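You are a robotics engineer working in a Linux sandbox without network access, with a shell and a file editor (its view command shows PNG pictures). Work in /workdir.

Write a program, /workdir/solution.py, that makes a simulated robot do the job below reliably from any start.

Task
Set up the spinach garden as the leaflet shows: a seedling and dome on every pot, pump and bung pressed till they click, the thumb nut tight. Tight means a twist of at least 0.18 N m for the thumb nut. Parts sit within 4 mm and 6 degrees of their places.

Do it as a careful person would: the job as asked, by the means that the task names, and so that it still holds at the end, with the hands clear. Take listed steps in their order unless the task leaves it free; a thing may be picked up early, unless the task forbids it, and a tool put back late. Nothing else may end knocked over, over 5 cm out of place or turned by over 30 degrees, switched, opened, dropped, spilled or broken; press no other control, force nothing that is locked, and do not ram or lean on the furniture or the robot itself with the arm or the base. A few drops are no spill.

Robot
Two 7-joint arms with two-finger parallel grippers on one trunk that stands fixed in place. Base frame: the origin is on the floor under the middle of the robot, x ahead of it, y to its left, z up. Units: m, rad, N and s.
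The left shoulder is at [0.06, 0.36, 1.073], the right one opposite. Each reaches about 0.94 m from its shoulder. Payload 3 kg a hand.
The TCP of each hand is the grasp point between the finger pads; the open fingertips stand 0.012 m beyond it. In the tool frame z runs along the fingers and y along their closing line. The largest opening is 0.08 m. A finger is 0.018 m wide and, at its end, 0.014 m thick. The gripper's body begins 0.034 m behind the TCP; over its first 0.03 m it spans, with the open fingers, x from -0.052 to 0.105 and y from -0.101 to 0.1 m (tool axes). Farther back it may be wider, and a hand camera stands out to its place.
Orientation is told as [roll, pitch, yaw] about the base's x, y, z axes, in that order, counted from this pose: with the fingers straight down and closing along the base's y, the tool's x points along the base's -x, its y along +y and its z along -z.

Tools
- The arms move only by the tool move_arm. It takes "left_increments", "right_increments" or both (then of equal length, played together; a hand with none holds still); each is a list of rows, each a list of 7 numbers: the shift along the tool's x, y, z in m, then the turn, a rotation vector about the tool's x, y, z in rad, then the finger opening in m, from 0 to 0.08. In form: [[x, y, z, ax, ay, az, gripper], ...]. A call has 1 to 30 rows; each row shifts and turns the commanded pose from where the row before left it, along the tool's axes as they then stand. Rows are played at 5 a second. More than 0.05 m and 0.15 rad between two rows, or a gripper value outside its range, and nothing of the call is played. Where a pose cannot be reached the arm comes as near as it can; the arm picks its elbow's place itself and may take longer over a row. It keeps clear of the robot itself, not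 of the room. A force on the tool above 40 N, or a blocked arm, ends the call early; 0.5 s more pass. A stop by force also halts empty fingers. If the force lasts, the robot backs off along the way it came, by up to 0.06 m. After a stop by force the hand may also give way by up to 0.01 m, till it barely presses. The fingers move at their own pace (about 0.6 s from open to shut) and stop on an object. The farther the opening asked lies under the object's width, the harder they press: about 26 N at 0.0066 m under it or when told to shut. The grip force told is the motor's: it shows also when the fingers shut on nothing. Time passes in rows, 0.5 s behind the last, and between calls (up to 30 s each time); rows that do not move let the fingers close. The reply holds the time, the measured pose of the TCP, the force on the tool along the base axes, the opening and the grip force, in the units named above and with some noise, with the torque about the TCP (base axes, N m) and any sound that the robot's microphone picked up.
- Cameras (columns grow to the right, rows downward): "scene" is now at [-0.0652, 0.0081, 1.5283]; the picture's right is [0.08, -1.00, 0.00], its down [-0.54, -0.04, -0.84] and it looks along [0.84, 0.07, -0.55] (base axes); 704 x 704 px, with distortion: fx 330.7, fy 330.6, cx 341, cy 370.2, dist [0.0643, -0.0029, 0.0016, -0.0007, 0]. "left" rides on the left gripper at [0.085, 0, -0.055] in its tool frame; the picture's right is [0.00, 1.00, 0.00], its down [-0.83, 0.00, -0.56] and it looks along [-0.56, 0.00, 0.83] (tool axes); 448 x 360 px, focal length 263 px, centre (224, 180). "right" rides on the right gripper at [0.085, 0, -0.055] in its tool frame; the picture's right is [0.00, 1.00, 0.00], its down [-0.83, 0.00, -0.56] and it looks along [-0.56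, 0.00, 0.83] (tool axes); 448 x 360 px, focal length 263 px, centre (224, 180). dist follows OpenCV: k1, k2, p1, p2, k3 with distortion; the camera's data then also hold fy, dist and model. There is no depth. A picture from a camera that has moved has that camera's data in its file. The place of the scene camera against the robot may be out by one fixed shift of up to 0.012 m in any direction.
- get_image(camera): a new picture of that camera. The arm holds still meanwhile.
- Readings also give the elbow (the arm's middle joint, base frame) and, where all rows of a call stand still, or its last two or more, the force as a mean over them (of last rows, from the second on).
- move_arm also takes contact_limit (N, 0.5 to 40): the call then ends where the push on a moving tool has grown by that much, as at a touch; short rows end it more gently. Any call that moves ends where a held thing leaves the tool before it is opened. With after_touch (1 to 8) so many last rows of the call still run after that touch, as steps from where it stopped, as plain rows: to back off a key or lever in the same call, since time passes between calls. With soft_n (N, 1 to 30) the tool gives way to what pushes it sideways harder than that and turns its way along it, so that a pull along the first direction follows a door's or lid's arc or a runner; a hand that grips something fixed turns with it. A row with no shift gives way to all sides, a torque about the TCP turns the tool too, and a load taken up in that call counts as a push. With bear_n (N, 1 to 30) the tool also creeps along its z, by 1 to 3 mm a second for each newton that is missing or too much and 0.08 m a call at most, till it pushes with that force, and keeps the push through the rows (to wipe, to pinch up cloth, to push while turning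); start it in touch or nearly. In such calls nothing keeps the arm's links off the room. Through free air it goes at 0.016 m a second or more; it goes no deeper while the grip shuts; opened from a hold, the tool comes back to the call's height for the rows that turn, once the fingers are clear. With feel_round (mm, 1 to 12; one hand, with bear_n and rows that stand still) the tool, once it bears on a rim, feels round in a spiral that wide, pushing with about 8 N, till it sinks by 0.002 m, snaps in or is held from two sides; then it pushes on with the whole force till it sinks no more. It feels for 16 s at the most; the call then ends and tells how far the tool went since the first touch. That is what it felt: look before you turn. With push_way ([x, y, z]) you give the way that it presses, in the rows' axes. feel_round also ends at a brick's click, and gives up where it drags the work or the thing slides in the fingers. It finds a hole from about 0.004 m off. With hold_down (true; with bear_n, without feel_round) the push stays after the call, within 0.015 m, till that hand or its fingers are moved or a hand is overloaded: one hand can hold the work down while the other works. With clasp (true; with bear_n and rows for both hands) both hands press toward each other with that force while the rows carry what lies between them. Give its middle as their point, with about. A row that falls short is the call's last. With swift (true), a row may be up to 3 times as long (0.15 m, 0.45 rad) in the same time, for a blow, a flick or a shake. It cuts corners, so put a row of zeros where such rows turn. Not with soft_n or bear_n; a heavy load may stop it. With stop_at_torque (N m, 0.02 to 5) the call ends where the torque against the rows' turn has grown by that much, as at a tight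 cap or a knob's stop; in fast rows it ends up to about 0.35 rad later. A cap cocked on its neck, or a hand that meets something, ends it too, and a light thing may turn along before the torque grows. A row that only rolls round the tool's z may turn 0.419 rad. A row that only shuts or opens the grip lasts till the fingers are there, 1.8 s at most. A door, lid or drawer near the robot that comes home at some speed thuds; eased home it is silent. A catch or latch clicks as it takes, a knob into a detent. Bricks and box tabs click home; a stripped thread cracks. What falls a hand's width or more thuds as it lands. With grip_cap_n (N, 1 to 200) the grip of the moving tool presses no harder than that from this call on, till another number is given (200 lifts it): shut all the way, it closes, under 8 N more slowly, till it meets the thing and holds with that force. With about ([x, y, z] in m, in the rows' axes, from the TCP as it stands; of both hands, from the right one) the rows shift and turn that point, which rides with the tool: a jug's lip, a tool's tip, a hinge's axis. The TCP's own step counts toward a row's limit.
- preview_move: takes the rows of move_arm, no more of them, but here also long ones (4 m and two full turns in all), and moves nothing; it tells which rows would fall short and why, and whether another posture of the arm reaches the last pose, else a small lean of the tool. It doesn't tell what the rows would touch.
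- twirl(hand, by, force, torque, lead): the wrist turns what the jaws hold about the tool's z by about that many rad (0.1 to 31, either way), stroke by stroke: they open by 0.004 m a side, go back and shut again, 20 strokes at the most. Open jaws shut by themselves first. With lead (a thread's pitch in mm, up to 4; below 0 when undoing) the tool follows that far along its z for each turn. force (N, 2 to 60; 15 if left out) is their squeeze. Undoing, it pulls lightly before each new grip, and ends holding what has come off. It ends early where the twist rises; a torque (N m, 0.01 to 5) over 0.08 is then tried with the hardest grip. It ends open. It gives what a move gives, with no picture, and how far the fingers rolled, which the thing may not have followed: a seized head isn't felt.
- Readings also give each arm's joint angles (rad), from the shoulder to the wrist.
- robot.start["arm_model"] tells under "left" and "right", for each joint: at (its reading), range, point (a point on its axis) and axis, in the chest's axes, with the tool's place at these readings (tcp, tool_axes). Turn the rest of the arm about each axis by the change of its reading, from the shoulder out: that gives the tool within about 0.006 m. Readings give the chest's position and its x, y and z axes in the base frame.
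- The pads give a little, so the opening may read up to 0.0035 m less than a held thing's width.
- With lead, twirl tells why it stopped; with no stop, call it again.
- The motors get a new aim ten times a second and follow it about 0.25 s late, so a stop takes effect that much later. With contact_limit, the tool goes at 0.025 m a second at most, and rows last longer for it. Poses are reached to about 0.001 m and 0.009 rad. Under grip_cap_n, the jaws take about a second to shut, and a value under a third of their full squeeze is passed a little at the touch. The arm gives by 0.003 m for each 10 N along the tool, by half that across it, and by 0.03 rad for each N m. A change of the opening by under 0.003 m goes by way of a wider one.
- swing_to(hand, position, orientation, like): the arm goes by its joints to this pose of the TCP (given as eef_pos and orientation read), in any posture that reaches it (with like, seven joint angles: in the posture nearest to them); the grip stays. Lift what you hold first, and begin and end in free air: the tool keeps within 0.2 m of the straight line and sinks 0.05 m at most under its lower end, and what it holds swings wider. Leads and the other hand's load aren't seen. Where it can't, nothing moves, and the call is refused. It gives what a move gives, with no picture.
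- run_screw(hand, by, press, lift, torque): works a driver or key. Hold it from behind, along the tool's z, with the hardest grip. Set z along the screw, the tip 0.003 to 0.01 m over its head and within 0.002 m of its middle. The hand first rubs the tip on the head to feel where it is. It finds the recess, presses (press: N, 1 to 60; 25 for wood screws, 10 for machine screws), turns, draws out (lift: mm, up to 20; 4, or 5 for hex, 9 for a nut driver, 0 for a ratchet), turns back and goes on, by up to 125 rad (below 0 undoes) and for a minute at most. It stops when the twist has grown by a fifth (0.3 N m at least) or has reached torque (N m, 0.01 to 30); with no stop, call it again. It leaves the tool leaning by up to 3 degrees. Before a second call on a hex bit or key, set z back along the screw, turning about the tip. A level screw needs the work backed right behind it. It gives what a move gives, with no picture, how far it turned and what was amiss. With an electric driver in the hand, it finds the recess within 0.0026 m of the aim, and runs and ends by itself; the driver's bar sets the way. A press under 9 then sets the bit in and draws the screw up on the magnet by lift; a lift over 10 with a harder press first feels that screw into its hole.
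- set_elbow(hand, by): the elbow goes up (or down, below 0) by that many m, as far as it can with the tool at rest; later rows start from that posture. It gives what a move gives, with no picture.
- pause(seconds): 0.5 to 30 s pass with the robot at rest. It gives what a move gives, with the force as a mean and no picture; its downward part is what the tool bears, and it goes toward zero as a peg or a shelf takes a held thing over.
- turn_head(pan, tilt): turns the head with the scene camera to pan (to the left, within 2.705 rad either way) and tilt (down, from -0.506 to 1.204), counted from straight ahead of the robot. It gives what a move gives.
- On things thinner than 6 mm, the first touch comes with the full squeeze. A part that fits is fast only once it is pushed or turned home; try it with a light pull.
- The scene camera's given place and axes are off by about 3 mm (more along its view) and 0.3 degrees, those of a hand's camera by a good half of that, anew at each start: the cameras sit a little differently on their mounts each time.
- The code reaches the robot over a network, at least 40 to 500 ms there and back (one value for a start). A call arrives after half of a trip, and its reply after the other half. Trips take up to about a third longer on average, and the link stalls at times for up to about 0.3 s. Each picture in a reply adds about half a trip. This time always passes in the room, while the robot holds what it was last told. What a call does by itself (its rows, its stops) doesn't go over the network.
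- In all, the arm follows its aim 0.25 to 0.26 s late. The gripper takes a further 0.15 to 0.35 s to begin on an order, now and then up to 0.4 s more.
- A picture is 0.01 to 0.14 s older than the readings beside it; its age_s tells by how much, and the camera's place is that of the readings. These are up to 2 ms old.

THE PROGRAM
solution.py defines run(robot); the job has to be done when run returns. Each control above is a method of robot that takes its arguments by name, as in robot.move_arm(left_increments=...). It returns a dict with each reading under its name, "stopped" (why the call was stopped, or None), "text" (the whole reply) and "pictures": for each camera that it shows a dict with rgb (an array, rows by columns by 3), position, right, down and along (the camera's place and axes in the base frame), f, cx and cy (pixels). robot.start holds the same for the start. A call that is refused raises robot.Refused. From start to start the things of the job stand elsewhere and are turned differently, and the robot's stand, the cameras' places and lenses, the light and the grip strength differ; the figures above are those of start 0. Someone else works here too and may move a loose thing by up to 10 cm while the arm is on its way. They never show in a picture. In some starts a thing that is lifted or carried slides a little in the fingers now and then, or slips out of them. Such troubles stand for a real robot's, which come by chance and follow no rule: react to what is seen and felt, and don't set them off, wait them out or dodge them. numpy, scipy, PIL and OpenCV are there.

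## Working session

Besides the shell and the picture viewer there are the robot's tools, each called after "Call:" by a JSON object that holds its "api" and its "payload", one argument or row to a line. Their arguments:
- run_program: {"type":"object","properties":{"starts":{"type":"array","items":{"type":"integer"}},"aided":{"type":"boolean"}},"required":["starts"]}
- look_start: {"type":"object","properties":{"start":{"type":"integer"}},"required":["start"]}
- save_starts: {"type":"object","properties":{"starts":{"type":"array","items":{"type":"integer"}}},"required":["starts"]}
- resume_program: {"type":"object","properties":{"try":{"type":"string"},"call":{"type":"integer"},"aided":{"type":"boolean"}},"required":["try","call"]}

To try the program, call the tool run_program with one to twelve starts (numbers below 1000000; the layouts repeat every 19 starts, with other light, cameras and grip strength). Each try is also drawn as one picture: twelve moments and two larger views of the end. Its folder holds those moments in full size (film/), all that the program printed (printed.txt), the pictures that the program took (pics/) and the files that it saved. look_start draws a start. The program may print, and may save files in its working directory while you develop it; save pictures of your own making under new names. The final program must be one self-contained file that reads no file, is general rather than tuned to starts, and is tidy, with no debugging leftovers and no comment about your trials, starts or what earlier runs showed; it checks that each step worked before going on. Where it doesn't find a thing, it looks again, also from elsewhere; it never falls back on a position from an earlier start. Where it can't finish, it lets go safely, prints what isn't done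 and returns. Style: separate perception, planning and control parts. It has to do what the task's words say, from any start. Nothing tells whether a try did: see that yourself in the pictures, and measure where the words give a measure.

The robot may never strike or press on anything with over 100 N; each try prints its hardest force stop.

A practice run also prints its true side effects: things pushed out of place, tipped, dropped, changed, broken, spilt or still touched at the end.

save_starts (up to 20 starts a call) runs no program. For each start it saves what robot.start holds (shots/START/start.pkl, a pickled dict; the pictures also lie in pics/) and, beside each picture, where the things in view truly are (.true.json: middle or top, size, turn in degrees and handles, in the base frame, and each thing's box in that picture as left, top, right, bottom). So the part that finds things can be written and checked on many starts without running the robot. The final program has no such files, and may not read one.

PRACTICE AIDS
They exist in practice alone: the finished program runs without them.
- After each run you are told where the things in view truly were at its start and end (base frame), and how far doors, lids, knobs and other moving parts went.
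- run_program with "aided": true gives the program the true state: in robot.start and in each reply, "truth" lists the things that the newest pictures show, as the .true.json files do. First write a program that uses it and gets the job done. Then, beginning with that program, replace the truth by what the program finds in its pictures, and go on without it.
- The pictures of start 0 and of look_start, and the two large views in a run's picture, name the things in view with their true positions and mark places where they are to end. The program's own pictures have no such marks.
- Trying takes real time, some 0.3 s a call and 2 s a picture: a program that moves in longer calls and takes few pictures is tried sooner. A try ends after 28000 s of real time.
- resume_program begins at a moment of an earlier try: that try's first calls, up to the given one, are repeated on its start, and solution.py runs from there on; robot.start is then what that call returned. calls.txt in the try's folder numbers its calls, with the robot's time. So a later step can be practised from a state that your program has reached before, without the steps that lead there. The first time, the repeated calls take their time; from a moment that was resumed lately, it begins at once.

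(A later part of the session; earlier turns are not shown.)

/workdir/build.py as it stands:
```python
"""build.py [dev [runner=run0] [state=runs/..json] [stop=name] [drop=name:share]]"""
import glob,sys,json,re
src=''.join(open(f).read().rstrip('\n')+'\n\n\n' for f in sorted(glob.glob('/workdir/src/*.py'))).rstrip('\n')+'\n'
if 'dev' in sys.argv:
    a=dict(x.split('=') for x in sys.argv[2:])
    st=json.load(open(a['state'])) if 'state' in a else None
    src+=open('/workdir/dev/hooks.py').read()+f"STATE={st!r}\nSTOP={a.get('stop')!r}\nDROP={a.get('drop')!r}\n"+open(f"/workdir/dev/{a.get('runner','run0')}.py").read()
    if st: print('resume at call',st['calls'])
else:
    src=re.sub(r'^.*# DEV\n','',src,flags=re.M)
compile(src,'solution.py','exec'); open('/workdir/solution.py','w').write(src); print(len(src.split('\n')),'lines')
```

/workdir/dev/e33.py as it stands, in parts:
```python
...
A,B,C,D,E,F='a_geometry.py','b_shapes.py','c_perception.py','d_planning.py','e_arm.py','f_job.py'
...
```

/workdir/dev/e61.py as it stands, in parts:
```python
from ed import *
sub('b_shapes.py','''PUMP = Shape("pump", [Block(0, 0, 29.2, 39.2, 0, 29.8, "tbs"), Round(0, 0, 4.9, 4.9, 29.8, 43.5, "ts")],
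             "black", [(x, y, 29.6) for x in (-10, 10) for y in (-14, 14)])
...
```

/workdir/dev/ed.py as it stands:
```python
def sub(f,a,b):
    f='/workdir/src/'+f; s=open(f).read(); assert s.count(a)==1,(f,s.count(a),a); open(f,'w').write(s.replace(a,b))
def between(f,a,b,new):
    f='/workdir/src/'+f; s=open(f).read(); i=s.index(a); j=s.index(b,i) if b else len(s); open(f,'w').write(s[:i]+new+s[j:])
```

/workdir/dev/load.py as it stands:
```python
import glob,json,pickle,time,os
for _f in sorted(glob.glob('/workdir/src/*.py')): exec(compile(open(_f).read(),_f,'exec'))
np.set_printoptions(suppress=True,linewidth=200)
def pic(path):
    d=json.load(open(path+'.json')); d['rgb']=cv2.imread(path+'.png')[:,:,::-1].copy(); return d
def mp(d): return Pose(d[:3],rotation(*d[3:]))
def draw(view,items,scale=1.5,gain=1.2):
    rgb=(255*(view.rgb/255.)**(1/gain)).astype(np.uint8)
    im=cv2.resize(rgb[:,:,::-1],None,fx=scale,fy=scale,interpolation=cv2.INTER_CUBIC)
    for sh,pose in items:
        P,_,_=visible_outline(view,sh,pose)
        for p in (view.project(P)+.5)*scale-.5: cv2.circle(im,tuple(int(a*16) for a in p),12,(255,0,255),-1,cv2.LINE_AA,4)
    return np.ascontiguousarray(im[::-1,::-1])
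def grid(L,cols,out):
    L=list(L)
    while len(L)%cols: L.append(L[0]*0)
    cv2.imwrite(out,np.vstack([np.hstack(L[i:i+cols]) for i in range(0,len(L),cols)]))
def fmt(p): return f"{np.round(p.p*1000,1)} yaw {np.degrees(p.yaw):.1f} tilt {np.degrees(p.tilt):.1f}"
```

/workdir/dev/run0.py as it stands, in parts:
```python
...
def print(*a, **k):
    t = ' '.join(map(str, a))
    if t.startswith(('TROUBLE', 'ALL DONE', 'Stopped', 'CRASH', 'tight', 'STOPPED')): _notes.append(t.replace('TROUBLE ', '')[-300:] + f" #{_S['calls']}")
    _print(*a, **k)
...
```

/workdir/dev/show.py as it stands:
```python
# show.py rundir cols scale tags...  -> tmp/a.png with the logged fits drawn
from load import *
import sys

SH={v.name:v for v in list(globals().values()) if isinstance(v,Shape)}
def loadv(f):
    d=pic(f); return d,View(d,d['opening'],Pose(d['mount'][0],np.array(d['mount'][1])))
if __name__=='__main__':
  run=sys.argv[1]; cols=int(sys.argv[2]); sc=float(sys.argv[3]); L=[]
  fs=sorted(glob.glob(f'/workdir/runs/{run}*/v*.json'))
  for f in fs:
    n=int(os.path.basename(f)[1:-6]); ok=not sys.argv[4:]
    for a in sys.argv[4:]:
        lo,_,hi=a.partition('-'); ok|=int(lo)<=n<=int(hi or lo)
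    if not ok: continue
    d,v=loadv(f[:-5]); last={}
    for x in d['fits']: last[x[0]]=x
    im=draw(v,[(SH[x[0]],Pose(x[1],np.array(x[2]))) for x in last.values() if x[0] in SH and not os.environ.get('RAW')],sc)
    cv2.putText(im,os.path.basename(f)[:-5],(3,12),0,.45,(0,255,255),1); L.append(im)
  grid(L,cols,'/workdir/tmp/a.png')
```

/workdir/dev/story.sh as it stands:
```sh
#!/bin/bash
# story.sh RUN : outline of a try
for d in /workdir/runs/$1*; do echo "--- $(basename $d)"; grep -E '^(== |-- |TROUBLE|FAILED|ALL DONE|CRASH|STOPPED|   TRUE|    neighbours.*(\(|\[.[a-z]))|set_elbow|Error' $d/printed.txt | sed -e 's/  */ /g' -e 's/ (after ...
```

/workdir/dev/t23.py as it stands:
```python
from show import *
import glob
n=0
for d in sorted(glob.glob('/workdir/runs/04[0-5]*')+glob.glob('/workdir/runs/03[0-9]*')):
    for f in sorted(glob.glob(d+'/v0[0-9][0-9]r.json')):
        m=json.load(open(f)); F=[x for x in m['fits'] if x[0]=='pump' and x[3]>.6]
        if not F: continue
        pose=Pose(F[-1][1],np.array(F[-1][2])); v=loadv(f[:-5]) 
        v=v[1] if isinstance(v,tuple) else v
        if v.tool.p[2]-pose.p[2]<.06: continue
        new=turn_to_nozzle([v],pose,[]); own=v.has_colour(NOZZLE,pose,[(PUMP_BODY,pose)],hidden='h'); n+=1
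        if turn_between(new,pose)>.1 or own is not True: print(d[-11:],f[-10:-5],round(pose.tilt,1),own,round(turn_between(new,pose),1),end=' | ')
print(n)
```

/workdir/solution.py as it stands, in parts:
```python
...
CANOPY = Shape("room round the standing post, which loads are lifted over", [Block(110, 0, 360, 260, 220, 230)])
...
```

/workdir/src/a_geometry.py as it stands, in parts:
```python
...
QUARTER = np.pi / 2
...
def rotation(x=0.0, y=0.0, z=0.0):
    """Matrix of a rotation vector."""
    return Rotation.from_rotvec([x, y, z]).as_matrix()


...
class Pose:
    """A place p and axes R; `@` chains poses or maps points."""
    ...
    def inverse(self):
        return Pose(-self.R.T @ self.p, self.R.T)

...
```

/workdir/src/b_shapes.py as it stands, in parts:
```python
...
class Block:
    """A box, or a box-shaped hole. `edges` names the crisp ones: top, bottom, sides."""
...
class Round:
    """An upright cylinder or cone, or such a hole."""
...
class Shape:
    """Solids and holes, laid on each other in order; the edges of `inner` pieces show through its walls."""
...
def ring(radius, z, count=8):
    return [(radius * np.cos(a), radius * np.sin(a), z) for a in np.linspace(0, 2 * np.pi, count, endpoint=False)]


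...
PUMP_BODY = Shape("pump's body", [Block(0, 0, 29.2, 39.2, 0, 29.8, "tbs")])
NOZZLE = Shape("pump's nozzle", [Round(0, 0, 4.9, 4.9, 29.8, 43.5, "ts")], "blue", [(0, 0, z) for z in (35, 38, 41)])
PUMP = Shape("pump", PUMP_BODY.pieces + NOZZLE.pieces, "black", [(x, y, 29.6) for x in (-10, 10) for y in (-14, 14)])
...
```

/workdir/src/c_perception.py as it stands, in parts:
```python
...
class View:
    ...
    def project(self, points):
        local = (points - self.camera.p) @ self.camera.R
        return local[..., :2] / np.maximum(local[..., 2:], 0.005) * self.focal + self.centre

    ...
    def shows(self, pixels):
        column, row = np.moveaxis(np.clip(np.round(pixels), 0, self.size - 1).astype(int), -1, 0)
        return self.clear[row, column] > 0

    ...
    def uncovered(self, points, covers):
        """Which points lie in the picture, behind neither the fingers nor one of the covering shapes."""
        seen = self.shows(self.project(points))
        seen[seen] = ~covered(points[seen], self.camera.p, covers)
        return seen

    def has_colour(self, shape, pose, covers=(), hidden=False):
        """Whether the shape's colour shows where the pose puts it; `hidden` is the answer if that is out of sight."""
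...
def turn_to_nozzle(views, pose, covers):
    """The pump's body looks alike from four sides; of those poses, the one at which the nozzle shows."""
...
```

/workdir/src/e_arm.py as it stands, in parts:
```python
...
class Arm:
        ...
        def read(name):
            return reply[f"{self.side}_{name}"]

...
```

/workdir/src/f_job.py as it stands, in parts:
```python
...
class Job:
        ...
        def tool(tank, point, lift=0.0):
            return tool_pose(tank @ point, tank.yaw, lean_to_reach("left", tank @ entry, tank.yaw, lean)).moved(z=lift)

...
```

View /workdir/tmp/a.png

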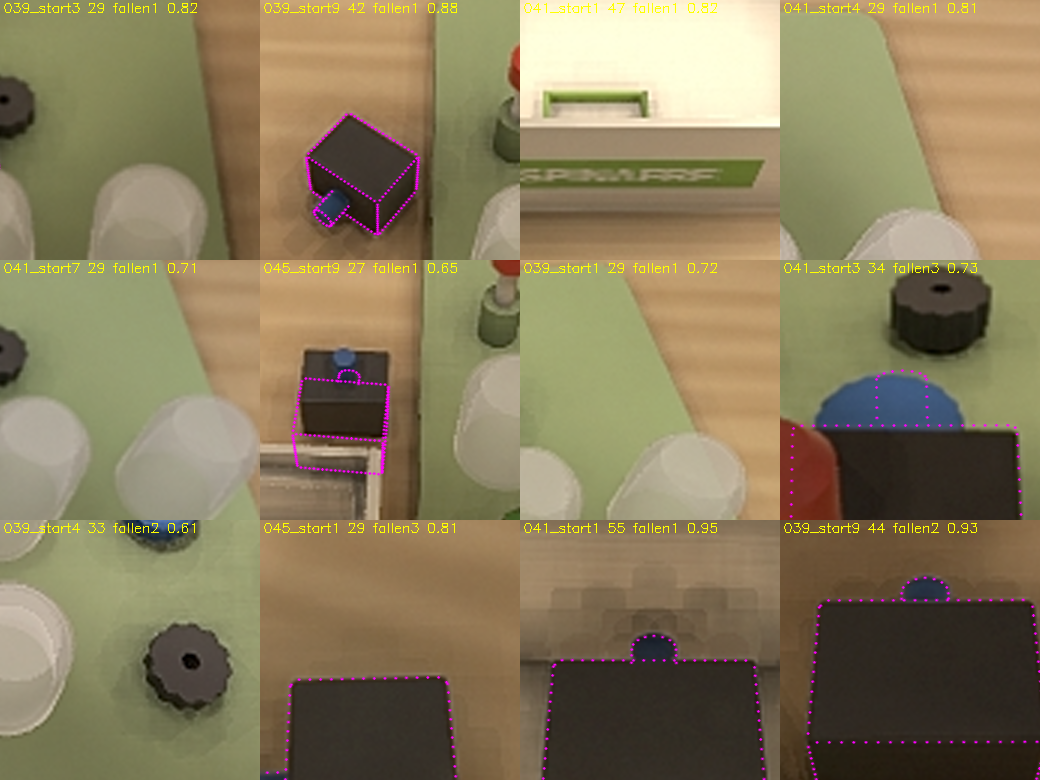

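```bash
cd /workdir/dev; python3 - <<'E'
from ed import *
sub('b_shapes.py','"blue", [(0, 0, z) for z in (35, 38, 41)])','"blue", ring(3, 37, 4) + ring(3, 41, 4))')
s=open('t23.py').read()
s=s.replace("pose=Pose(F[-1][1],np.array(F[-1][2]))","F.sort(key=lambda x:x[3]); pose=Pose(F[-1][1],np.array(F[-1][2]))").replace("if v.tool.p[2]-pose.p[2]<.06: continue","if not .06<v.tool.p[2]-pose.p[2]<.16 or '_start111' in d: continue")
open('t23.py','w').write(s)
E
python3 t23.py 2>&1 | cut -c1-2500
```

```text
/039_start4 v037r 1.6 h 0.0 | /039_start9 v044r 1.6 False 0.0 | /041_start1 v055r 1.6 False 0.0 | /041_start1 v085r 1.6 False 0.0 | /041_start1 v091r 1.6 h 0.0 | /041_start3 v034r 2.2 True 3.1 | /045_start1 v029r 1.6 h 1.6 | /045_start1 v053r 1.6 False 1.6 | /045_start1 v059r 1.6 False 1.6 | /045_start1 v064r 1.6 h 1.6 | /045_start1 v070r 1.6 False 1.6 | /045_start1 v077r 1.6 h 1.6 | /045_start1 v083r 1.6 False 1.6 | /045_start1 v090r 1.6 False 1.6 | /045_start1 v092r 1.6 False 1.6 | /045_start1 v095r 1.6 False 1.6 | 98
```

```bash
cd /workdir/dev; cat > t25.py <<'E'
from show import *
for d,t in (('039_start9',44),('041_start1',55),('041_start1',85),('045_start1',53),('039_start9',42)):
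    m,v=loadv(f'/workdir/runs/{d}/v{t:03d}r'); F=sorted([x for x in m['fits'] if x[0]=='pump' and x[3]>.6],key=lambda x:x[3])
    pose=Pose(F[-1][1],np.array(F[-1][2])); pose=turn_to_nozzle([v],pose,[])
    sp=pose@NOZZLE.spots; px=np.round(v.project(sp[v.uncovered(sp,[(PUMP_BODY,pose)])])).astype(int)
    print(d,t,v.image[px[:,1],px[:,0]].astype(int).tolist())
E
python3 t25.py
```

```text
039_start9 44 [[40, 38, 38], [26, 33, 47], [40, 38, 39]]
041_start1 55 [[32, 29, 25], [27, 28, 30], [21, 27, 35], [27, 28, 31]]
041_start1 85 [[169, 147, 112], [167, 145, 113], [193, 174, 144], [168, 147, 112], [170, 147, 111], [169, 145, 110], [169, 146, 110], [170, 147, 111]]
045_start1 53 [[45, 66, 98], [61, 75, 101], [39, 55, 79], [61, 75, 101], [48, 71, 105], [58, 73, 98], [37, 52, 75], [62, 77, 103]]
039_start9 42 [[29, 42, 59], [29, 38, 51], [30, 44, 62], [35, 49, 69], [31, 36, 45], [33, 35, 42], [33, 47, 68], [40, 49, 65]]
```

```bash
cd /workdir/dev; cat > e62.py <<'E'
from ed import *
between('b_shapes.py','PUMP_BODY = ','BUNG = ','''NOZZLE = Shape("nozzle", [Round(0, 0, 4.9, 4.9, 29.8, 43.5, "ts")], "blue", ring(3, 37, 4) + ring(3, 41, 4))
PUMP = Shape("pump", [Block(0, 0, 29.2, 39.2, 0, 29.8, "tbs"), *NOZZLE.pieces],
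             "black", [(x, y, 29.6) for x in (-10, 10) for y in (-14, 14)])
PUMP_BULK = Shape("pump's body with a margin", [Block(0, 0, 33, 43, -2, 31.8)])
''')
between('c_perception.py','def turn_to_nozzle','def locate_astray','''def turn_to_nozzle(views, pose, covers):
    """The pump's body looks alike from four sides; of those poses, the one at which the nozzle shows."""
    def evidence(pump):
        return sum(view.has_colour(NOZZLE, pump, [*covers, (PUMP_BULK, pump)], hidden=0.4) for view in views)

    middle = Pose(PUMP_BULK.middle)
    poses = [pose @ Pose(middle.p, rotation(y=turn * QUARTER)) @ middle.inverse() for turn in range(4)]
    return max((pump for pump in poses if pump.R[2, 2] > -0.8), key=evidence, default=pose)


''')
E
python3 e62.py; sed -i 's/PUMP_BODY/PUMP_BULK/' t23.py; python3 t23.py 2>&1 | cut -c1-2500; for r in 045_start6 045_start14; do bash story.sh $r 130 | grep -v TRUE | awk '/seedling 1 the fingers/{exit} 1' | head -70; done
```

```text
/039_start4 v037r 1.6 h 0.0 | /039_start9 v044r 1.6 h 0.0 | /041_start1 v085r 1.6 False 0.0 | /041_start1 v091r 1.6 h 0.0 | /045_start1 v029r 1.6 h 1.6 | /045_start1 v053r 1.6 False 1.6 | /045_start1 v059r 1.6 h 1.6 | /045_start1 v064r 1.6 h 1.6 | /045_start1 v070r 1.6 False 1.6 | /045_start1 v077r 1.6 h 1.6 | /045_start1 v083r 1.6 False 1.6 | /045_start1 v090r 1.6 False 1.6 | /045_start1 v092r 1.6 h 1.6 | /045_start1 v095r 1.6 False 1.6 | 98
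--- 045_start6
== pump #13
-- hover #13 [0. 0. 0.] z 44 w 9.8 part [ 821.7 -376.7 748. ] y0.1 t0.0 [False, 0, 0]
TROUBLE pump DROPPED at 0.35
-- hover #23 [0. 0. 0.] z 44 w 9.8 part [ 822.8 -377.3 748. ] y0.2 t0.0 [False, 0, 0]
-- hunt #25
 neighbours [('dome 2', [-29.0, 1.0])] lost []
-- hover #27 [ 0.14 0.3 -0. ] z 15 w 39.7 part [ 790.9 -241.9 762.6] y-172.2 t90.0 [False, 0, 6]
-- set_down #35
-- move_tank #35 [838.3 4.5 740. ] y-2.3 t0.0
-- hover #50 [-1.57 0.8 0. ] z 25 w 39.8 part [638.4 34.3 754.6] y-89.9 t90.0 [False, 0, 0]
-- set_down #61
 #65 t150.1 r set_elbow {'by': 0.1} p[660.2, 0.6, 814.8] o[0.002, -0.555, 1.459] F[-0.4, 0.6, -1.1] M[0.06, -0.04, 0.02] w39.4/33.
-- hover #69 [ 1.57 -0. 0. ] z 44 w 9.8 part [638.4 12.6 740. ] y90.0 t0.0 [False, 0, 0]
-- move_tank #78 [648.4 12.2 740. ] y-2.3 t0.0
== deck #97
-- hover #97 [-1.73 -0. -0. ] z 22 w 11.4 part [684.7 342.8 756. ] y-9.3 t0.0 [False, 0, 0]
TROUBLE deck DROPPED at 0.97
-- hover #107 [-1.73 -0. 0. ] z 22 w 11.4 part [685.9 343.1 756. ] y-9.3 t0.0 [False, 0, 0]
-- hunt #109
-- hover #111 [-1.61 -0. -0. ] z 22 w 11.4 part [656.9 74.4 816. ] y-2.0 t0.0 [False, 0, 0]
== level stick #128
-- hover #128 [ 0. -0.15 0. ] z 64 w 18.4 part [ 821.5 -172.7 748. ] y0.1 t0.0 [False, 0, 0]
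TROUBLE level stick DROPPED at 0.46
-- hover #138 [ 0. -0.15 0. ] z 64 w 18.4 part [ 822.7 -173.1 748. ] y0.1 t0.0 [False, 0, 0]
-- hunt #140
-- hover #144 [3.29 0.3 0. ] z 32 w 64.4 part [807.9 -58. 743.9] y98.7 t84.8 [False, 6, 19]
-- set_down #152
-- move_tank #152 [838.3 4.5 740. ] y-2.3 t0.0
-- hover #168 [-1.57 0.8 -0. ] z 65 w 18.9 part [638.4 44.1 749.2] y-90.2 t90.0 [False, 0, 0]
-- move_tank #177 [648.4 12.2 740. ] y-2.3 t0.0
 #180 t410.8 r set_elbow {'by': 0.1} p[657.1, -210.8, 847.3] o[0.0, 0.34, 0.222] F[0.6, 0.1, -0.4] M[0.02, -0.01, -0.01] w17.7/32.
 #195 t449.9 r set_elbow {'by': 0.1} p[610.6, 89.0, 909.9] o[0.006, -0.768, -0.04] F[-0.6, 0.7, -0.1] M[-0.01, -0.01, -0.01] w17.8
== pot 4 #271
-- hover #271 [ 1.57 -0. 0. ] z 49 w 34.4 part [ 618.5 -376.9 748. ] y0.1 t0.0 [False, 0, 0]
TROUBLE pot 4 DROPPED at 0.48
-- hover #281 [ 1.57 -0. 0. ] z 49 w 34.4 part [ 620. -377.9 748. ] y0.1 t0.0 [False, 0, 20]
-- hunt #283
-- hover #285 [ 1.57 0. -0. ] z 49 w 34.4 part [ 623.9 -264.6 748. ] y0.1 t0.0 [False, 0, 0]
TROUBLE pot 4 it slipped out of the fingers
-- hover #295 [ 1.57 -0. -0. ] z 49 w 34.4 part [ 624.8 -265.3 748. ] y0.1 t0.0 [False, 0, 0]
-- hunt #297
-- hover #299 [ 1.57 0. -0. ] z 49 w 34.4 part [ 629.1 -152.1 748. ] y0.1 t0.0 [False, 0, 12]
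-- hover #301 [ 1.77 -0. -0.01] z 49 w 34.4 part [ 630.4 -152.3 746.8] y0.1 t0.6 [False, 0, 0]
== seedling 1 #319
-- hover #319 [ 1.57 -0. 0. ] z 56 w 24.0 part [ 685.3 -172.8 748. ] y0.1 t0.0 [False, 0, 0]
TROUBLE seedling 1 DROPPED at 0.82
-- hover #329 [ 1.57 -0. 0. ] z 56 w 24.0 part [ 687. -174.9 748. ] y0.1 t0.0 [False, 0, 0]
-- hunt #331
-- move_tank #335 [615. 12.2 740. ] y-2.3 t0.0
-- hover #347 [-1.15 0.6 0. ] z 46 w 21.8 part [737.9 -24.7 758.4] y-91.9 t89.5 [False, 44, 93]
--- 045_start14
== pump #11
-- hover #11 [ 0.16 -0. 0. ] z 44 w 9.8 part [ 836. -372.9 748. ] y9.2 t0.0 [False, 0, 0]
TROUBLE pump DROPPED at 0.89
-- hover #21 [ 0.17 -0. 0. ] z 44 w 9.8 part [ 835.7 -373. 748. ] y9.5 t0.0 [False, 0, 0]
-- hunt #23
-- hover #25 [0.51 0. 0. ] z 44 w 9.8 part [ 786.4 -108. 740. ] y29.4 t0.0 [False, 0, 0]
== deck #42
-- hover #42 [-1.59 -0. -0. ] z 22 w 11.4 part [691.4 356.2 756. ] y-1.4 t0.0 [False, 0, 0]
TROUBLE deck DROPPED at 0.84
-- hover #52 [-1.6 -0. 0. ] z 22 w 11.4 part [692.5 356.7 756. ] y-1.5 t0.0 [False, 0, 0]
-- hunt #54
-- hover #56 [-1.52 0. 0. ] z 22 w 11.4 part [663.2 110.5 816. ] y3.0 t0.0 [False, 0, 0]
== level stick #73
-- hover #73 [ 0.16 -0.15 0. ] z 64 w 18.4 part [ 803.2 -171.6 748. ] y9.2 t0.0 [False, 0, 0]
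TROUBLE level stick DROPPED at 0.54
-- hover #83 [ 0.16 -0.15 0. ] z 64 w 18.4 part [ 803. -171.6 748. ] y9.2 t0.0 [False, 0, 0]
-- hunt #85
-- move_tank #89 [615. -14.9 740. ] y2.0 t0.0
-- hover #101 [3.24 0.3 0. ] z 32 w 64.4 part [785.7 -3. 743.9] y95.5 t84.8 [False, 8, 30]
-- set_down #110
-- move_tank #110 [838.9 -8.3 740. ] y2.0 t0.0
-- hover #126 [-1.57 0.8 0. ] z 65 w 18.9 part [639. 16.3 749.2] y-90.2 t90.0 [False, 0, 0]
-- set_down #135
-- hover #143 [1.96 0.8 0. ] z 65 w 18.9 part [651.1 -44.2 744.7] y112.4 t84.8 [False, 0, 0]
-- move_tank #151 [649. -14.9 740. ] y2.0 t0.0
 #167 t389.9 r set_elbow {'by': 0.1} p[603.8, 57.8, 907.5] o[0.002, -0.684, 0.033] F[0.6, -0.1, 0.2] M[0.04, 0.04, 0.03] w17.6/42.
== pot 1 #192
-- hover #192 [ 1.73 -0. -0. ] z 49 w 34.4 part [ 602.7 -204.2 748. ] y9.2 t0.0 [False, 0, 0]
-- hover #194 [ 1.14 -0. -0. ] z 49 w 34.4 part [ 607.8 -204.9 748. ] y9.2 t0.0 [False, 0, 0]
== pot 4 #239
-- hover #239 [ 1.73 -0. -0. ] z 49 w 34.4 part [ 635.4 -405.6 748. ] y9.2 t0.0 [False, 0, 4]
TROUBLE pot 4 DROPPED at 0.75
-- hover #249 [ 1.73 -0. -0. ] z 49 w 34.4 part [ 636.1 -407.1 748. ] y9.2 t0.0 [False, 0, 4]
-- hunt #251
-- hover #253 [ 2.12 0. -0. ] z 49 w 34.4 part [ 608.7 -191. 748. ] y9.2 t0.0 [False, 0, 0]
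== seedling 1 #271
-- hover #271 [ 1.73 -0. -0. ] z 56 w 24.0 part [ 668.8 -193.5 748. ] y9.2 t0.0 [False, 0, 0]
TROUBLE seedling 1 DROPPED at 0.25
-- hover #281 [ 1.73 -0. -0. ] z 56 w 24.0 part [ 674.1 -197.1 748. ] y9.2 t0.0 [False, 0, 0]
-- hunt #283
-- hover #285 [ 1.73 -0. 0. ] z 56 w 24.0 part [ 673.5 -183.9 763.3] y9.2 t0.0 [False, 0, 0]
== dome 1 #349
-- hover #349 [ 1.73 -0. -0. ] z 40 w 44.2 part [ 736.1 -182.5 748. ] y9.2 t0.0 [False, 0, 0]
TROUBLE dome 1 DROPPED at 0.51
-- hover #359 [ 1.73 -0. -0. ] z 40 w 44.2 part [ 741.5 -185.9 748. ] y9.2 t0.0 [False, 0, 0]
-- hunt #361
 neighbours [('dome 2', [4.0, -4.0])] lost []
 neighbours [] lost ['post']
 neighbours [('dome 4', [1.0, -5.0]), ('post', [3.0, -8.0]), ('thumb nut', [2.0, -6.0])] lost ['post']
 #373 t929.5 r set_elbow {'by': 0.1} p[698.4, -76.4, 1002.7] o[0.0, -0.004, -1.203] F[-0.1, -0.4, -0.6] M[0.02, -0.01, 0.01] w80.1
 neighbours [] lost ['post']
-- hover #374 [ 2.71 0. -0. ] z 40 w 44.2 part [785.4 -84.9 740. ] y9.2 t0.0 [False, 0, 0]
== lamp #457
-- hover #457 [-0.02 -0.3 -0. ] z 16 w 32.1 part [843.4 352.6 748. ] y-1.4 t0.0 [False, 0, 0]
TROUBLE lamp DROPPED at 0.45
-- hover #467 [-0.03 -0.3 -0. ] z 16 w 32.1 part [844.3 352.5 748. ] y-1.5 t0.0 [False, 0, 0]
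-- hunt #469
-- hover #473 [ 0.04 -0.1 0. ] z 16 w 32.1 part [765.4 251. 754. ] y2.5 t0.0 [False, 0, 0]
== review #579
ALL DONE
```

```bash
cd /workdir
python3 build.py dev; python3 -c "import runpy;runpy.run_path('solution.py')"
```

```text
2124 lines
```

Call:
{"api": "run_program", "payload": {
  "starts": [126,127,128,129,130,131,132,133,134,135,136,137]
}}

```text
start 126: the program ran to its end; ended at 782 s after 418 calls; force stops 0; side effects: none; picture: runs/046_start126/film.png
truly, at the start (base frame, m): garden tank middle [0.85, 0.053, 0.778], turned -90.0 degrees; planting deck middle [0.669, 0.351, 0.77], turned -90.0 degrees; net pot middle [0.62, -0.173, 0.77], turned -90.0 degrees; spinach seedling middle [0.687, -0.173, 0.781], turned -90.0 degrees; seedling dome middle [0.755, -0.173, 0.773], turned -90.0 degrees; net pot middle [0.62, -0.241, 0.77], turned -90.0 degrees; spinach seedling middle [0.687, -0.241, 0.781], turned -90.0 degrees; seedling dome middle [0.755, -0.241, 0.773], turned -90.0 degrees; net pot middle [0.62, -0.309, 0.77], turned -90.0 degrees; spinach seedling middle [0.687, -0.309, 0.781], turned -90.0 degrees; seedling dome middle [0.755, -0.309, 0.773], turned -90.0 degrees; net pot middle [0.62, -0.377, 0.77], turned -90.0 degrees; spinach seedling middle [0.687, -0.377, 0.781], turned -90.0 degrees; seedling dome middle [0.755, -0.377, 0.773], turned -90.0 degrees; level stick middle [0.823, -0.173, 0.781], turned -90.0 degrees; lamp post middle [0.89, -0.275, 0.85], turned -90.0 degrees
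truly, at the end (base frame, m): garden tank middle [0.668, 0.021, 0.778], turned -90.0 degrees; planting deck middle [0.654, 0.021, 0.82], turned -90.0 degrees; net pot middle [0.674, 0.105, 0.804], turned -101.0 degrees; spinach seedling middle [0.674, 0.105, 0.819], turned -90.0 degrees; seedling dome middle [0.674, 0.105, 0.842], turned -90.0 degrees; net pot middle [0.674, 0.049, 0.804], turned -101.0 degrees; spinach seedling middle [0.673, 0.05, 0.819], turned -86.0 degrees; seedling dome middle [0.674, 0.05, 0.842], turned -90.0 degrees; net pot middle [0.673, -0.007, 0.804], turned -89.0 degrees; spinach seedling middle [0.674, -0.007, 0.819], turned -90.0 degrees; seedling dome middle [0.673, -0.007, 0.842], turned -90.0 degrees; net pot middle [0.675, -0.063, 0.804], turned -90.0 degrees; spinach seedling middle [0.675, -0.064, 0.819], turned -90.0 degrees; seedling dome middle [0.675, -0.062, 0.842], turned -90.0 degrees; level stick middle [0.617, 0.097, 0.797], turned -96.0 degrees; lamp post middle [0.739, 0.02, 0.868], turned -90.0 degrees
2.1 -0.8 -0. ] 0.0 0.85 1.0
    fit lamp: [670.6  22.6 940.1] y-2.1 t1.3 d[-0.3  1.9  0.4] m0.85 v0.86
seen lamp [-1.8  1.9 -1.3] 1.3 0.85 0.86
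  #418 t781.8 r 18  p[680.0, -256.8, 1031.3] o[0.002, 0.0, 1.567] F[-0.1, -0.28, 0.01] M[0.04, 0.03, 0.01] w79.7/0.0 ey-0.33 q[0.0, 1.1, -1.4] 
ALL DONE
The garden is set up.
====================================================================================================================================================================================================================================================================================================================================================================================================================================================================================================================================================================================================================================================================================================================================================================================================================================================================================================================================================================================================================================================================================================================================================================================================================================================================================================================================================================================================================================================================================================================================================================================================================================================================================================================================================================================================================================================================================================================================================================================================================================================================================================================================================================================
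thumb nut it slipped out of the fingers #313; tight 0.0 0.3 #403; ALL DONE #418

start 127: the program ran to its end; ended at 731 s after 398 calls; force stops 0; side effects: none; picture: runs/046_start127/film.png
truly, at the start (base frame, m): garden tank middle [0.8, 0.026, 0.778], turned -94.0 degrees; planting deck middle [0.702, 0.323, 0.77], turned -90.0 degrees; net pot middle [0.62, -0.173, 0.77], turned -90.0 degrees; spinach seedling middle [0.687, -0.173, 0.781], turned -90.0 degrees; seedling dome middle [0.755, -0.173, 0.773], turned -90.0 degrees; net pot middle [0.62, -0.241, 0.77], turned -90.0 degrees; spinach seedling middle [0.687, -0.241, 0.781], turned -90.0 degrees; seedling dome middle [0.755, -0.241, 0.773], turned -90.0 degrees; net pot middle [0.62, -0.309, 0.77], turned -90.0 degrees; spinach seedling middle [0.687, -0.309, 0.781], turned -90.0 degrees; seedling dome middle [0.755, -0.309, 0.773], turned -90.0 degrees; net pot middle [0.62, -0.377, 0.77], turned -90.0 degrees; spinach seedling middle [0.687, -0.377, 0.781], turned -90.0 degrees; seedling dome middle [0.755, -0.377, 0.773], turned -90.0 degrees; level stick middle [0.823, -0.173, 0.781], turned -90.0 degrees; lamp post middle [0.89, -0.275, 0.85], turned -90.0 degrees
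truly, at the end (base frame, m): garden tank middle [0.667, 0.017, 0.778], turned -90.0 degrees; planting deck middle [0.652, 0.017, 0.82], turned -90.0 degrees; net pot middle [0.671, 0.102, 0.804], turned -90.0 degrees; spinach seedling middle [0.672, 0.102, 0.819], turned -90.0 degrees; seedling dome middle [0.671, 0.101, 0.842], turned -90.0 degrees; net pot middle [0.672, 0.046, 0.804], turned -90.0 degrees; spinach seedling middle [0.673, 0.047, 0.819], turned -90.0 degrees; seedling dome middle [0.671, 0.046, 0.842], turned -90.0 degrees; net pot middle [0.672, -0.01, 0.804], turned -90.0 degrees; spinach seedling middle [0.672, -0.009, 0.819], turned -90.0 degrees; seedling dome middle [0.672, -0.01, 0.842], turned -90.0 degrees; net pot middle [0.671, -0.066, 0.804], turned -90.0 degrees; spinach seedling middle [0.672, -0.065, 0.819], turned -90.0 degrees; seedling dome middle [0.671, -0.066, 0.842], turned -90.0 degrees; level stick middle [0.613, 0.092, 0.797], turned -90.0 degrees; lamp post middle [0.738, 0.016, 0.868], turned -90.0 degrees
 -0.4 -0. ] m0.85 v1.00
seen thumb nut [-3.1 -0.4 -0. ] 0.0 0.85 1.0
    fit lamp: [669.6  17.2 939.5] y-0.8 t1.6 d[ 0.7  0.4 -0.2] m0.95 v0.87
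seen lamp [-0.8  0.4 -1.9] 1.6 0.95 0.87
  #398 t731.1 r 18  p[680.0, -257.4, 1029.6] o[0.002, 0.004, 1.574] F[-0.27, -0.1, -0.35] M[-0.01, 0.01, 0.01] w80.3/0.0 ey-0.33 q[0.0, 1.1, -1.4] 
ALL DONE
The garden is set up.
====================================================================================================================================================================================================================================================================================================================================================================================================================================================================================================================================================================================================================================================================================================================================================================================================================================================================================================================================================================================================================================================================================================================================================================================================================================================================================================================================================================================================================================================================================================================================================================================================================================================================================================================================================================================================================================================================================================================================================================================================================================================================================================================================================================================
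tight 0.0 0.28 #383; ALL DONE #398

start 128: the program ran to its end; ended at 737 s after 395 calls; force stops 0; side effects: none; picture: runs/046_start128/film.png
truly, at the start (base frame, m): garden tank middle [0.837, 0.052, 0.778], turned -89.0 degrees; planting deck middle [0.692, 0.356, 0.77], turned -91.0 degrees; net pot middle [0.603, -0.204, 0.77], turned -81.0 degrees; spinach seedling middle [0.669, -0.193, 0.781], turned -81.0 degrees; seedling dome middle [0.736, -0.182, 0.773], turned -81.0 degrees; net pot middle [0.614, -0.271, 0.77], turned -81.0 degrees; spinach seedling middle [0.68, -0.261, 0.781], turned -81.0 degrees; seedling dome middle [0.747, -0.25, 0.773], turned -81.0 degrees; net pot middle [0.625, -0.338, 0.77], turned -81.0 degrees; spinach seedling middle [0.691, -0.328, 0.781], turned -81.0 degrees; seedling dome middle [0.758, -0.317, 0.773], turned -81.0 degrees; net pot middle [0.636, -0.406, 0.77], turned -81.0 degrees; spinach seedling middle [0.702, -0.395, 0.781], turned -81.0 degrees; seedling dome middle [0.769, -0.384, 0.773], turned -81.0 degrees; level stick middle [0.803, -0.171, 0.781], turned -81.0 degrees; lamp post middle [0.886, -0.261, 0.85], turned -81.0 degrees
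truly, at the end (base frame, m): garden tank middle [0.665, -0.003, 0.778], turned -88.0 degrees; planting deck middle [0.65, -0.003, 0.82], turned -88.0 degrees; net pot middle [0.668, 0.081, 0.804], turned -89.0 degrees; spinach seedling middle [0.669, 0.082, 0.819], turned -88.0 degrees; seedling dome middle [0.668, 0.081, 0.842], turned -88.0 degrees; net pot middle [0.669, 0.026, 0.804], turned -88.0 degrees; spinach seedling middle [0.669, 0.027, 0.819], turned -88.0 degrees; seedling dome middle [0.67, 0.026, 0.842], turned -88.0 degrees; net pot middle [0.671, -0.03, 0.804], turned -88.0 degrees; spinach seedling middle [0.671, -0.029, 0.819], turned -88.0 degrees; seedling dome middle [0.672, -0.03, 0.842], turned -88.0 degrees; net pot middle [0.673, -0.087, 0.804], turned -88.0 degrees; spinach seedling middle [0.673, -0.086, 0.819], turned -88.0 degrees; seedling dome middle [0.673, -0.088, 0.842], turned -88.0 degrees; level stick middle [0.609, 0.071, 0.797], turned -89.0 degrees; lamp post middle [0.736, -0.001, 0.868], turned -88.0 degrees
d[-3.7 -1.  -0. ] m0.80 v1.00
seen thumb nut [-3.7 -1.  -0. ] 0.0 0.8 1.0
    fit lamp: [667.5  -0.2 939.7] y-0.8 t1.6 d[ 0.2  2.1 -0. ] m0.94 v0.86
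seen lamp [-1.3  2.  -1.7] 1.6 0.94 0.86
  #395 t736.6 r 18  p[679.4, -285.3, 1030.0] o[0.0, -0.002, 1.571] F[0.3, 0.15, -0.32] M[0.02, 0.03, 0.0] w79.5/0.1 ey-0.32 q[0.1, 1.1, -1.5] 
ALL DONE
The garden is set up.
====================================================================================================================================================================================================================================================================================================================================================================================================================================================================================================================================================================================================================================================================================================================================================================================================================================================================================================================================================================================================================================================================================================================================================================================================================================================================================================================================================================================================================================================================================================================================================================================================================================================================================================================================================================================================================================================================================================================================================================================================================================================================================================================================================================================
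tight 0.0 0.28 #380; ALL DONE #395

start 129: the program ran to its end; ended at 717 s after 401 calls; force stops 0; side effects: none; picture: runs/046_start129/film.png
truly, at the start (base frame, m): garden tank middle [0.84, 0.02, 0.778], turned -90.0 degrees; planting deck middle [0.682, 0.32, 0.77], turned -94.0 degrees; net pot middle [0.607, -0.156, 0.77], turned -90.0 degrees; spinach seedling middle [0.674, -0.157, 0.781], turned -90.0 degrees; seedling dome middle [0.742, -0.157, 0.773], turned -90.0 degrees; net pot middle [0.606, -0.224, 0.77], turned -90.0 degrees; spinach seedling middle [0.673, -0.225, 0.781], turned -90.0 degrees; seedling dome middle [0.741, -0.225, 0.773], turned -90.0 degrees; net pot middle [0.606, -0.292, 0.77], turned -90.0 degrees; spinach seedling middle [0.673, -0.293, 0.781], turned -90.0 degrees; seedling dome middle [0.741, -0.293, 0.773], turned -90.0 degrees; net pot middle [0.605, -0.36, 0.77], turned -90.0 degrees; spinach seedling middle [0.672, -0.361, 0.781], turned -90.0 degrees; seedling dome middle [0.74, -0.361, 0.773], turned -90.0 degrees; level stick middle [0.81, -0.157, 0.781], turned -90.0 degrees; lamp post middle [0.876, -0.26, 0.85], turned -90.0 degrees
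truly, at the end (base frame, m): garden tank middle [0.653, 0.027, 0.778], turned -91.0 degrees; planting deck middle [0.638, 0.028, 0.82], turned -91.0 degrees; net pot middle [0.659, 0.111, 0.804], turned -91.0 degrees; spinach seedling middle [0.66, 0.112, 0.819], turned -91.0 degrees; seedling dome middle [0.658, 0.111, 0.842], turned -91.0 degrees; net pot middle [0.658, 0.056, 0.804], turned -91.0 degrees; spinach seedling middle [0.659, 0.057, 0.819], turned -91.0 degrees; seedling dome middle [0.658, 0.057, 0.842], turned -91.0 degrees; net pot middle [0.657, -0.001, 0.804], turned -91.0 degrees; spinach seedling middle [0.657, 0.0, 0.819], turned -91.0 degrees; seedling dome middle [0.656, -0.001, 0.842], turned -91.0 degrees; net pot middle [0.656, -0.055, 0.804], turned -93.0 degrees; spinach seedling middle [0.656, -0.054, 0.819], turned -93.0 degrees; seedling dome middle [0.656, -0.055, 0.842], turned -91.0 degrees; level stick middle [0.601, 0.103, 0.797], turned -90.0 degrees; lamp post middle [0.723, 0.025, 0.868], turned -91.0 degrees
[-3.8 -0.5 -0. ] m0.81 v1.00
seen thumb nut [-3.8 -0.5 -0. ] 0.0 0.81 1.0
    fit lamp: [655.7  29.3 939.4] y-3.4 t1.6 d[ 0.5  1.9 -0.3] m0.99 v0.85
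seen lamp [-1.   1.9 -2. ] 1.6 0.99 0.85
  #401 t716.6 r 18  p[665.1, -241.0, 1029.4] o[0.0, 0.0, 1.566] F[0.22, 0.37, -0.02] M[-0.01, 0.0, -0.01] w80.1/0.1 ey-0.32 q[0.0, 1.0, -1.4] 
ALL DONE
The garden is set up.
====================================================================================================================================================================================================================================================================================================================================================================================================================================================================================================================================================================================================================================================================================================================================================================================================================================================================================================================================================================================================================================================================================================================================================================================================================================================================================================================================================================================================================================================================================================================================================================================================================================================================================================================================================================================================================================================================================================================================================================================================================================================================================================================================================================================
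tight 0.0 0.31 #388; ALL DONE #401

start 130: the program ran to its end; ended at 236 s after 109 calls; force stops 0; side effects: none; picture: runs/046_start130/film.png
truly, at the start (base frame, m): garden tank middle [0.865, 0.029, 0.778], turned -94.0 degrees; planting deck middle [0.667, 0.366, 0.77], turned -100.0 degrees; net pot middle [0.618, -0.177, 0.77], turned -92.0 degrees; spinach seedling middle [0.685, -0.179, 0.781], turned -92.0 degrees; seedling dome middle [0.753, -0.181, 0.773], turned -92.0 degrees; net pot middle [0.616, -0.245, 0.77], turned -92.0 degrees; spinach seedling middle [0.683, -0.247, 0.781], turned -92.0 degrees; seedling dome middle [0.751, -0.249, 0.773], turned -92.0 degrees; net pot middle [0.614, -0.313, 0.77], turned -92.0 degrees; spinach seedling middle [0.681, -0.315, 0.781], turned -92.0 degrees; seedling dome middle [0.749, -0.317, 0.773], turned -92.0 degrees; net pot middle [0.611, -0.381, 0.77], turned -92.0 degrees; spinach seedling middle [0.678, -0.383, 0.781], turned -92.0 degrees; seedling dome middle [0.746, -0.385, 0.773], turned -92.0 degrees; level stick middle [0.821, -0.183, 0.781], turned -92.0 degrees; lamp post middle [0.885, -0.287, 0.85], turned -92.0 degrees
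truly, at the end (base frame, m): garden tank middle [0.633, 0.009, 0.778], turned -92.0 degrees; planting deck middle [0.617, 0.009, 0.82], turned -92.0 degrees; net pot middle [0.618, -0.177, 0.77], turned -92.0 degrees; spinach seedling middle [0.685, -0.179, 0.781], turned -92.0 degrees; seedling dome middle [0.753, -0.181, 0.773], turned -92.0 degrees; net pot middle [0.616, -0.245, 0.77], turned -92.0 degrees; spinach seedling middle [0.683, -0.247, 0.781], turned -92.0 degrees; seedling dome middle [0.751, -0.249, 0.773], turned -92.0 degrees; net pot middle [0.614, -0.313, 0.77], turned -92.0 degrees; spinach seedling middle [0.681, -0.315, 0.781], turned -92.0 degrees; seedling dome middle [0.749, -0.317, 0.773], turned -92.0 degrees; net pot middle [0.611, -0.381, 0.77], turned -92.0 degrees; spinach seedling middle [0.678, -0.383, 0.781], turned -92.0 degrees; seedling dome middle [0.746, -0.385, 0.773], turned -92.0 degrees; level stick middle [0.783, 0.006, 0.748], turned -128.0 degrees; lamp post middle [0.885, -0.287, 0.85], turned -92.0 degrees
ung, pot 1, pot 2, pot 3, pot 4, seedling 1, seedling 2, seedling 3, seedling 4, dome 1, dome 2, dome 3, dome 4, post, lamp, thumb nut
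====================================================================================================================================================================================================================================================================================================================================================================================================================================================================================================================================================================================================================================================================================================================================================================================================================================================================================================================================================================================================================================================================================================================================================================================================================================================================================================================================================================================================================================================================================================================================================================================================================================================================================================================================================================================================================================================================================================================================================================================================================================================================================================================================================================================
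pump it slipped out of the fingers #19; pump it does not sit in its place #36; level stick it slipped out of the fingers #74; level stick the fingers met something beside it #100; Stopped at the level stick: 0.0826262831104699 is not a number from 0 to 0.08. #107

start 131: the program ran to its end; ended at 876 s after 452 calls; force stops 0; side effects: none; picture: runs/046_start131/film.png
truly, at the start (base frame, m): garden tank middle [0.865, 0.038, 0.778], turned -95.0 degrees; planting deck middle [0.691, 0.334, 0.77], turned -88.0 degrees; net pot middle [0.605, -0.19, 0.77], turned -84.0 degrees; spinach seedling middle [0.672, -0.183, 0.781], turned -84.0 degrees; seedling dome middle [0.739, -0.175, 0.773], turned -84.0 degrees; net pot middle [0.613, -0.258, 0.77], turned -84.0 degrees; spinach seedling middle [0.679, -0.25, 0.781], turned -84.0 degrees; seedling dome middle [0.747, -0.243, 0.773], turned -84.0 degrees; net pot middle [0.62, -0.325, 0.77], turned -84.0 degrees; spinach seedling middle [0.687, -0.318, 0.781], turned -84.0 degrees; seedling dome middle [0.754, -0.31, 0.773], turned -84.0 degrees; net pot middle [0.628, -0.393, 0.77], turned -84.0 degrees; spinach seedling middle [0.694, -0.386, 0.781], turned -84.0 degrees; seedling dome middle [0.762, -0.378, 0.773], turned -84.0 degrees; level stick middle [0.807, -0.168, 0.781], turned -84.0 degrees; lamp post middle [0.885, -0.261, 0.85], turned -84.0 degrees
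truly, at the end (base frame, m): garden tank middle [0.663, 0.007, 0.778], turned -88.0 degrees; planting deck middle [0.647, 0.006, 0.82], turned -88.0 degrees; net pot middle [0.664, 0.091, 0.804], turned -88.0 degrees; spinach seedling middle [0.664, 0.092, 0.819], turned -88.0 degrees; seedling dome middle [0.664, 0.091, 0.842], turned -88.0 degrees; net pot middle [0.666, 0.035, 0.804], turned -88.0 degrees; spinach seedling middle [0.666, 0.036, 0.819], turned -88.0 degrees; seedling dome middle [0.666, 0.035, 0.842], turned -88.0 degrees; net pot middle [0.668, -0.02, 0.804], turned -88.0 degrees; spinach seedling middle [0.668, -0.02, 0.819], turned -89.0 degrees; seedling dome middle [0.669, -0.02, 0.842], turned -88.0 degrees; net pot middle [0.67, -0.078, 0.804], turned -100.0 degrees; spinach seedling middle [0.67, -0.077, 0.819], turned -89.0 degrees; seedling dome middle [0.67, -0.078, 0.842], turned -89.0 degrees; level stick middle [0.607, 0.081, 0.797], turned -88.0 degrees; lamp post middle [0.733, 0.008, 0.868], turned -88.0 degrees
.4   6.8 939.2] y0.6 t1.7 d[ 1.   0.2 -0.5] m0.95 v0.84
seen lamp [-0.5  0.2 -2.2] 1.7 0.95 0.84
  #452 t876.2 r 18  p[674.0, -271.7, 1030.6] o[0.005, -0.003, 1.573] F[0.17, -0.16, -0.06] M[0.02, 0.0, -0.01] w79.9/0.0 ey-0.33 q[0.0, 1.1, -1.4] 
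ALL DONE
The garden is set up.
====================================================================================================================================================================================================================================================================================================================================================================================================================================================================================================================================================================================================================================================================================================================================================================================================================================================================================================================================================================================================================================================================================================================================================================================================================================================================================================================================================================================================================================================================================================================================================================================================================================================================================================================================================================================================================================================================================================================================================================================================================================================================================================================================================================================
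pot 4 it slipped out of the fingers #143; thumb nut it slipped out of the fingers #347; tight 0.0 0.25 #439; ALL DONE #452

start 132: the program ran to its end; ended at 870 s after 427 calls; force stops 0; side effects: none; picture: runs/046_start132/film.png
truly, at the start (base frame, m): garden tank middle [0.834, 0.032, 0.778], turned -93.0 degrees; planting deck middle [0.668, 0.327, 0.77], turned -84.0 degrees; net pot middle [0.612, -0.182, 0.77], turned -88.0 degrees; spinach seedling middle [0.679, -0.18, 0.781], turned -88.0 degrees; seedling dome middle [0.747, -0.178, 0.773], turned -88.0 degrees; net pot middle [0.614, -0.25, 0.77], turned -88.0 degrees; spinach seedling middle [0.681, -0.248, 0.781], turned -88.0 degrees; seedling dome middle [0.749, -0.246, 0.773], turned -88.0 degrees; net pot middle [0.616, -0.318, 0.77], turned -88.0 degrees; spinach seedling middle [0.683, -0.316, 0.781], turned -88.0 degrees; seedling dome middle [0.751, -0.314, 0.773], turned -88.0 degrees; net pot middle [0.619, -0.386, 0.77], turned -88.0 degrees; spinach seedling middle [0.686, -0.384, 0.781], turned -88.0 degrees; seedling dome middle [0.754, -0.382, 0.773], turned -88.0 degrees; level stick middle [0.815, -0.175, 0.781], turned -88.0 degrees; lamp post middle [0.885, -0.275, 0.85], turned -88.0 degrees
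truly, at the end (base frame, m): garden tank middle [0.661, 0.012, 0.778], turned -88.0 degrees; planting deck middle [0.646, 0.012, 0.82], turned -88.0 degrees; net pot middle [0.662, 0.096, 0.804], turned -88.0 degrees; spinach seedling middle [0.662, 0.097, 0.819], turned -88.0 degrees; seedling dome middle [0.663, 0.096, 0.842], turned -81.0 degrees; net pot middle [0.665, 0.041, 0.804], turned -88.0 degrees; spinach seedling middle [0.665, 0.041, 0.819], turned -88.0 degrees; seedling dome middle [0.665, 0.041, 0.842], turned -88.0 degrees; net pot middle [0.666, -0.016, 0.804], turned -88.0 degrees; spinach seedling middle [0.667, -0.016, 0.819], turned -88.0 degrees; seedling dome middle [0.665, -0.017, 0.842], turned -88.0 degrees; net pot middle [0.669, -0.072, 0.804], turned -88.0 degrees; spinach seedling middle [0.67, -0.072, 0.819], turned -88.0 degrees; seedling dome middle [0.669, -0.073, 0.842], turned -88.0 degrees; level stick middle [0.605, 0.086, 0.797], turned -88.0 degrees; lamp post middle [0.732, 0.014, 0.868], turned -88.0 degrees
 -0.9 -0. ] m0.86 v1.00
seen thumb nut [-0.7 -0.9 -0. ] 0.0 0.86 1.0
    fit lamp: [662.9  12.5 939.2] y1.2 t1.7 d[ 5.3 -0.3 -0.5] m0.96 v0.80
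seen lamp [ 3.8 -0.3 -2.2] 1.7 0.96 0.8
  #427 t870.0 r 18  p[672.3, -264.8, 1031.0] o[-0.006, -0.007, 1.573] F[0.12, -0.23, 0.15] M[-0.03, 0.03, -0.04] w80.1/0.1 ey-0.32 q[0.1, 1.0, -1.5] 
ALL DONE
The garden is set up.
====================================================================================================================================================================================================================================================================================================================================================================================================================================================================================================================================================================================================================================================================================================================================================================================================================================================================================================================================================================================================================================================================================================================================================================================================================================================================================================================================================================================================================================================================================================================================================================================================================================================================================================================================================================================================================================================================================================================================================================================================================================================================================================================================================================================
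tight 0.0 0.28 #414; ALL DONE #427

start 133: the program ran to its end; ended at 889 s after 441 calls; force stops 0; side effects: none; picture: runs/046_start133/film.png
truly, at the start (base frame, m): garden tank middle [0.835, 0.024, 0.778], turned -96.0 degrees; planting deck middle [0.667, 0.342, 0.77], turned -95.0 degrees; net pot middle [0.609, -0.169, 0.77], turned -91.0 degrees; spinach seedling middle [0.676, -0.17, 0.781], turned -91.0 degrees; seedling dome middle [0.744, -0.171, 0.773], turned -91.0 degrees; net pot middle [0.608, -0.236, 0.77], turned -91.0 degrees; spinach seedling middle [0.675, -0.238, 0.781], turned -91.0 degrees; seedling dome middle [0.743, -0.239, 0.773], turned -91.0 degrees; net pot middle [0.606, -0.304, 0.77], turned -91.0 degrees; spinach seedling middle [0.673, -0.306, 0.781], turned -91.0 degrees; seedling dome middle [0.741, -0.307, 0.773], turned -91.0 degrees; net pot middle [0.605, -0.372, 0.77], turned -91.0 degrees; spinach seedling middle [0.672, -0.374, 0.781], turned -91.0 degrees; seedling dome middle [0.74, -0.375, 0.773], turned -91.0 degrees; level stick middle [0.812, -0.172, 0.781], turned -91.0 degrees; lamp post middle [0.877, -0.275, 0.85], turned -91.0 degrees
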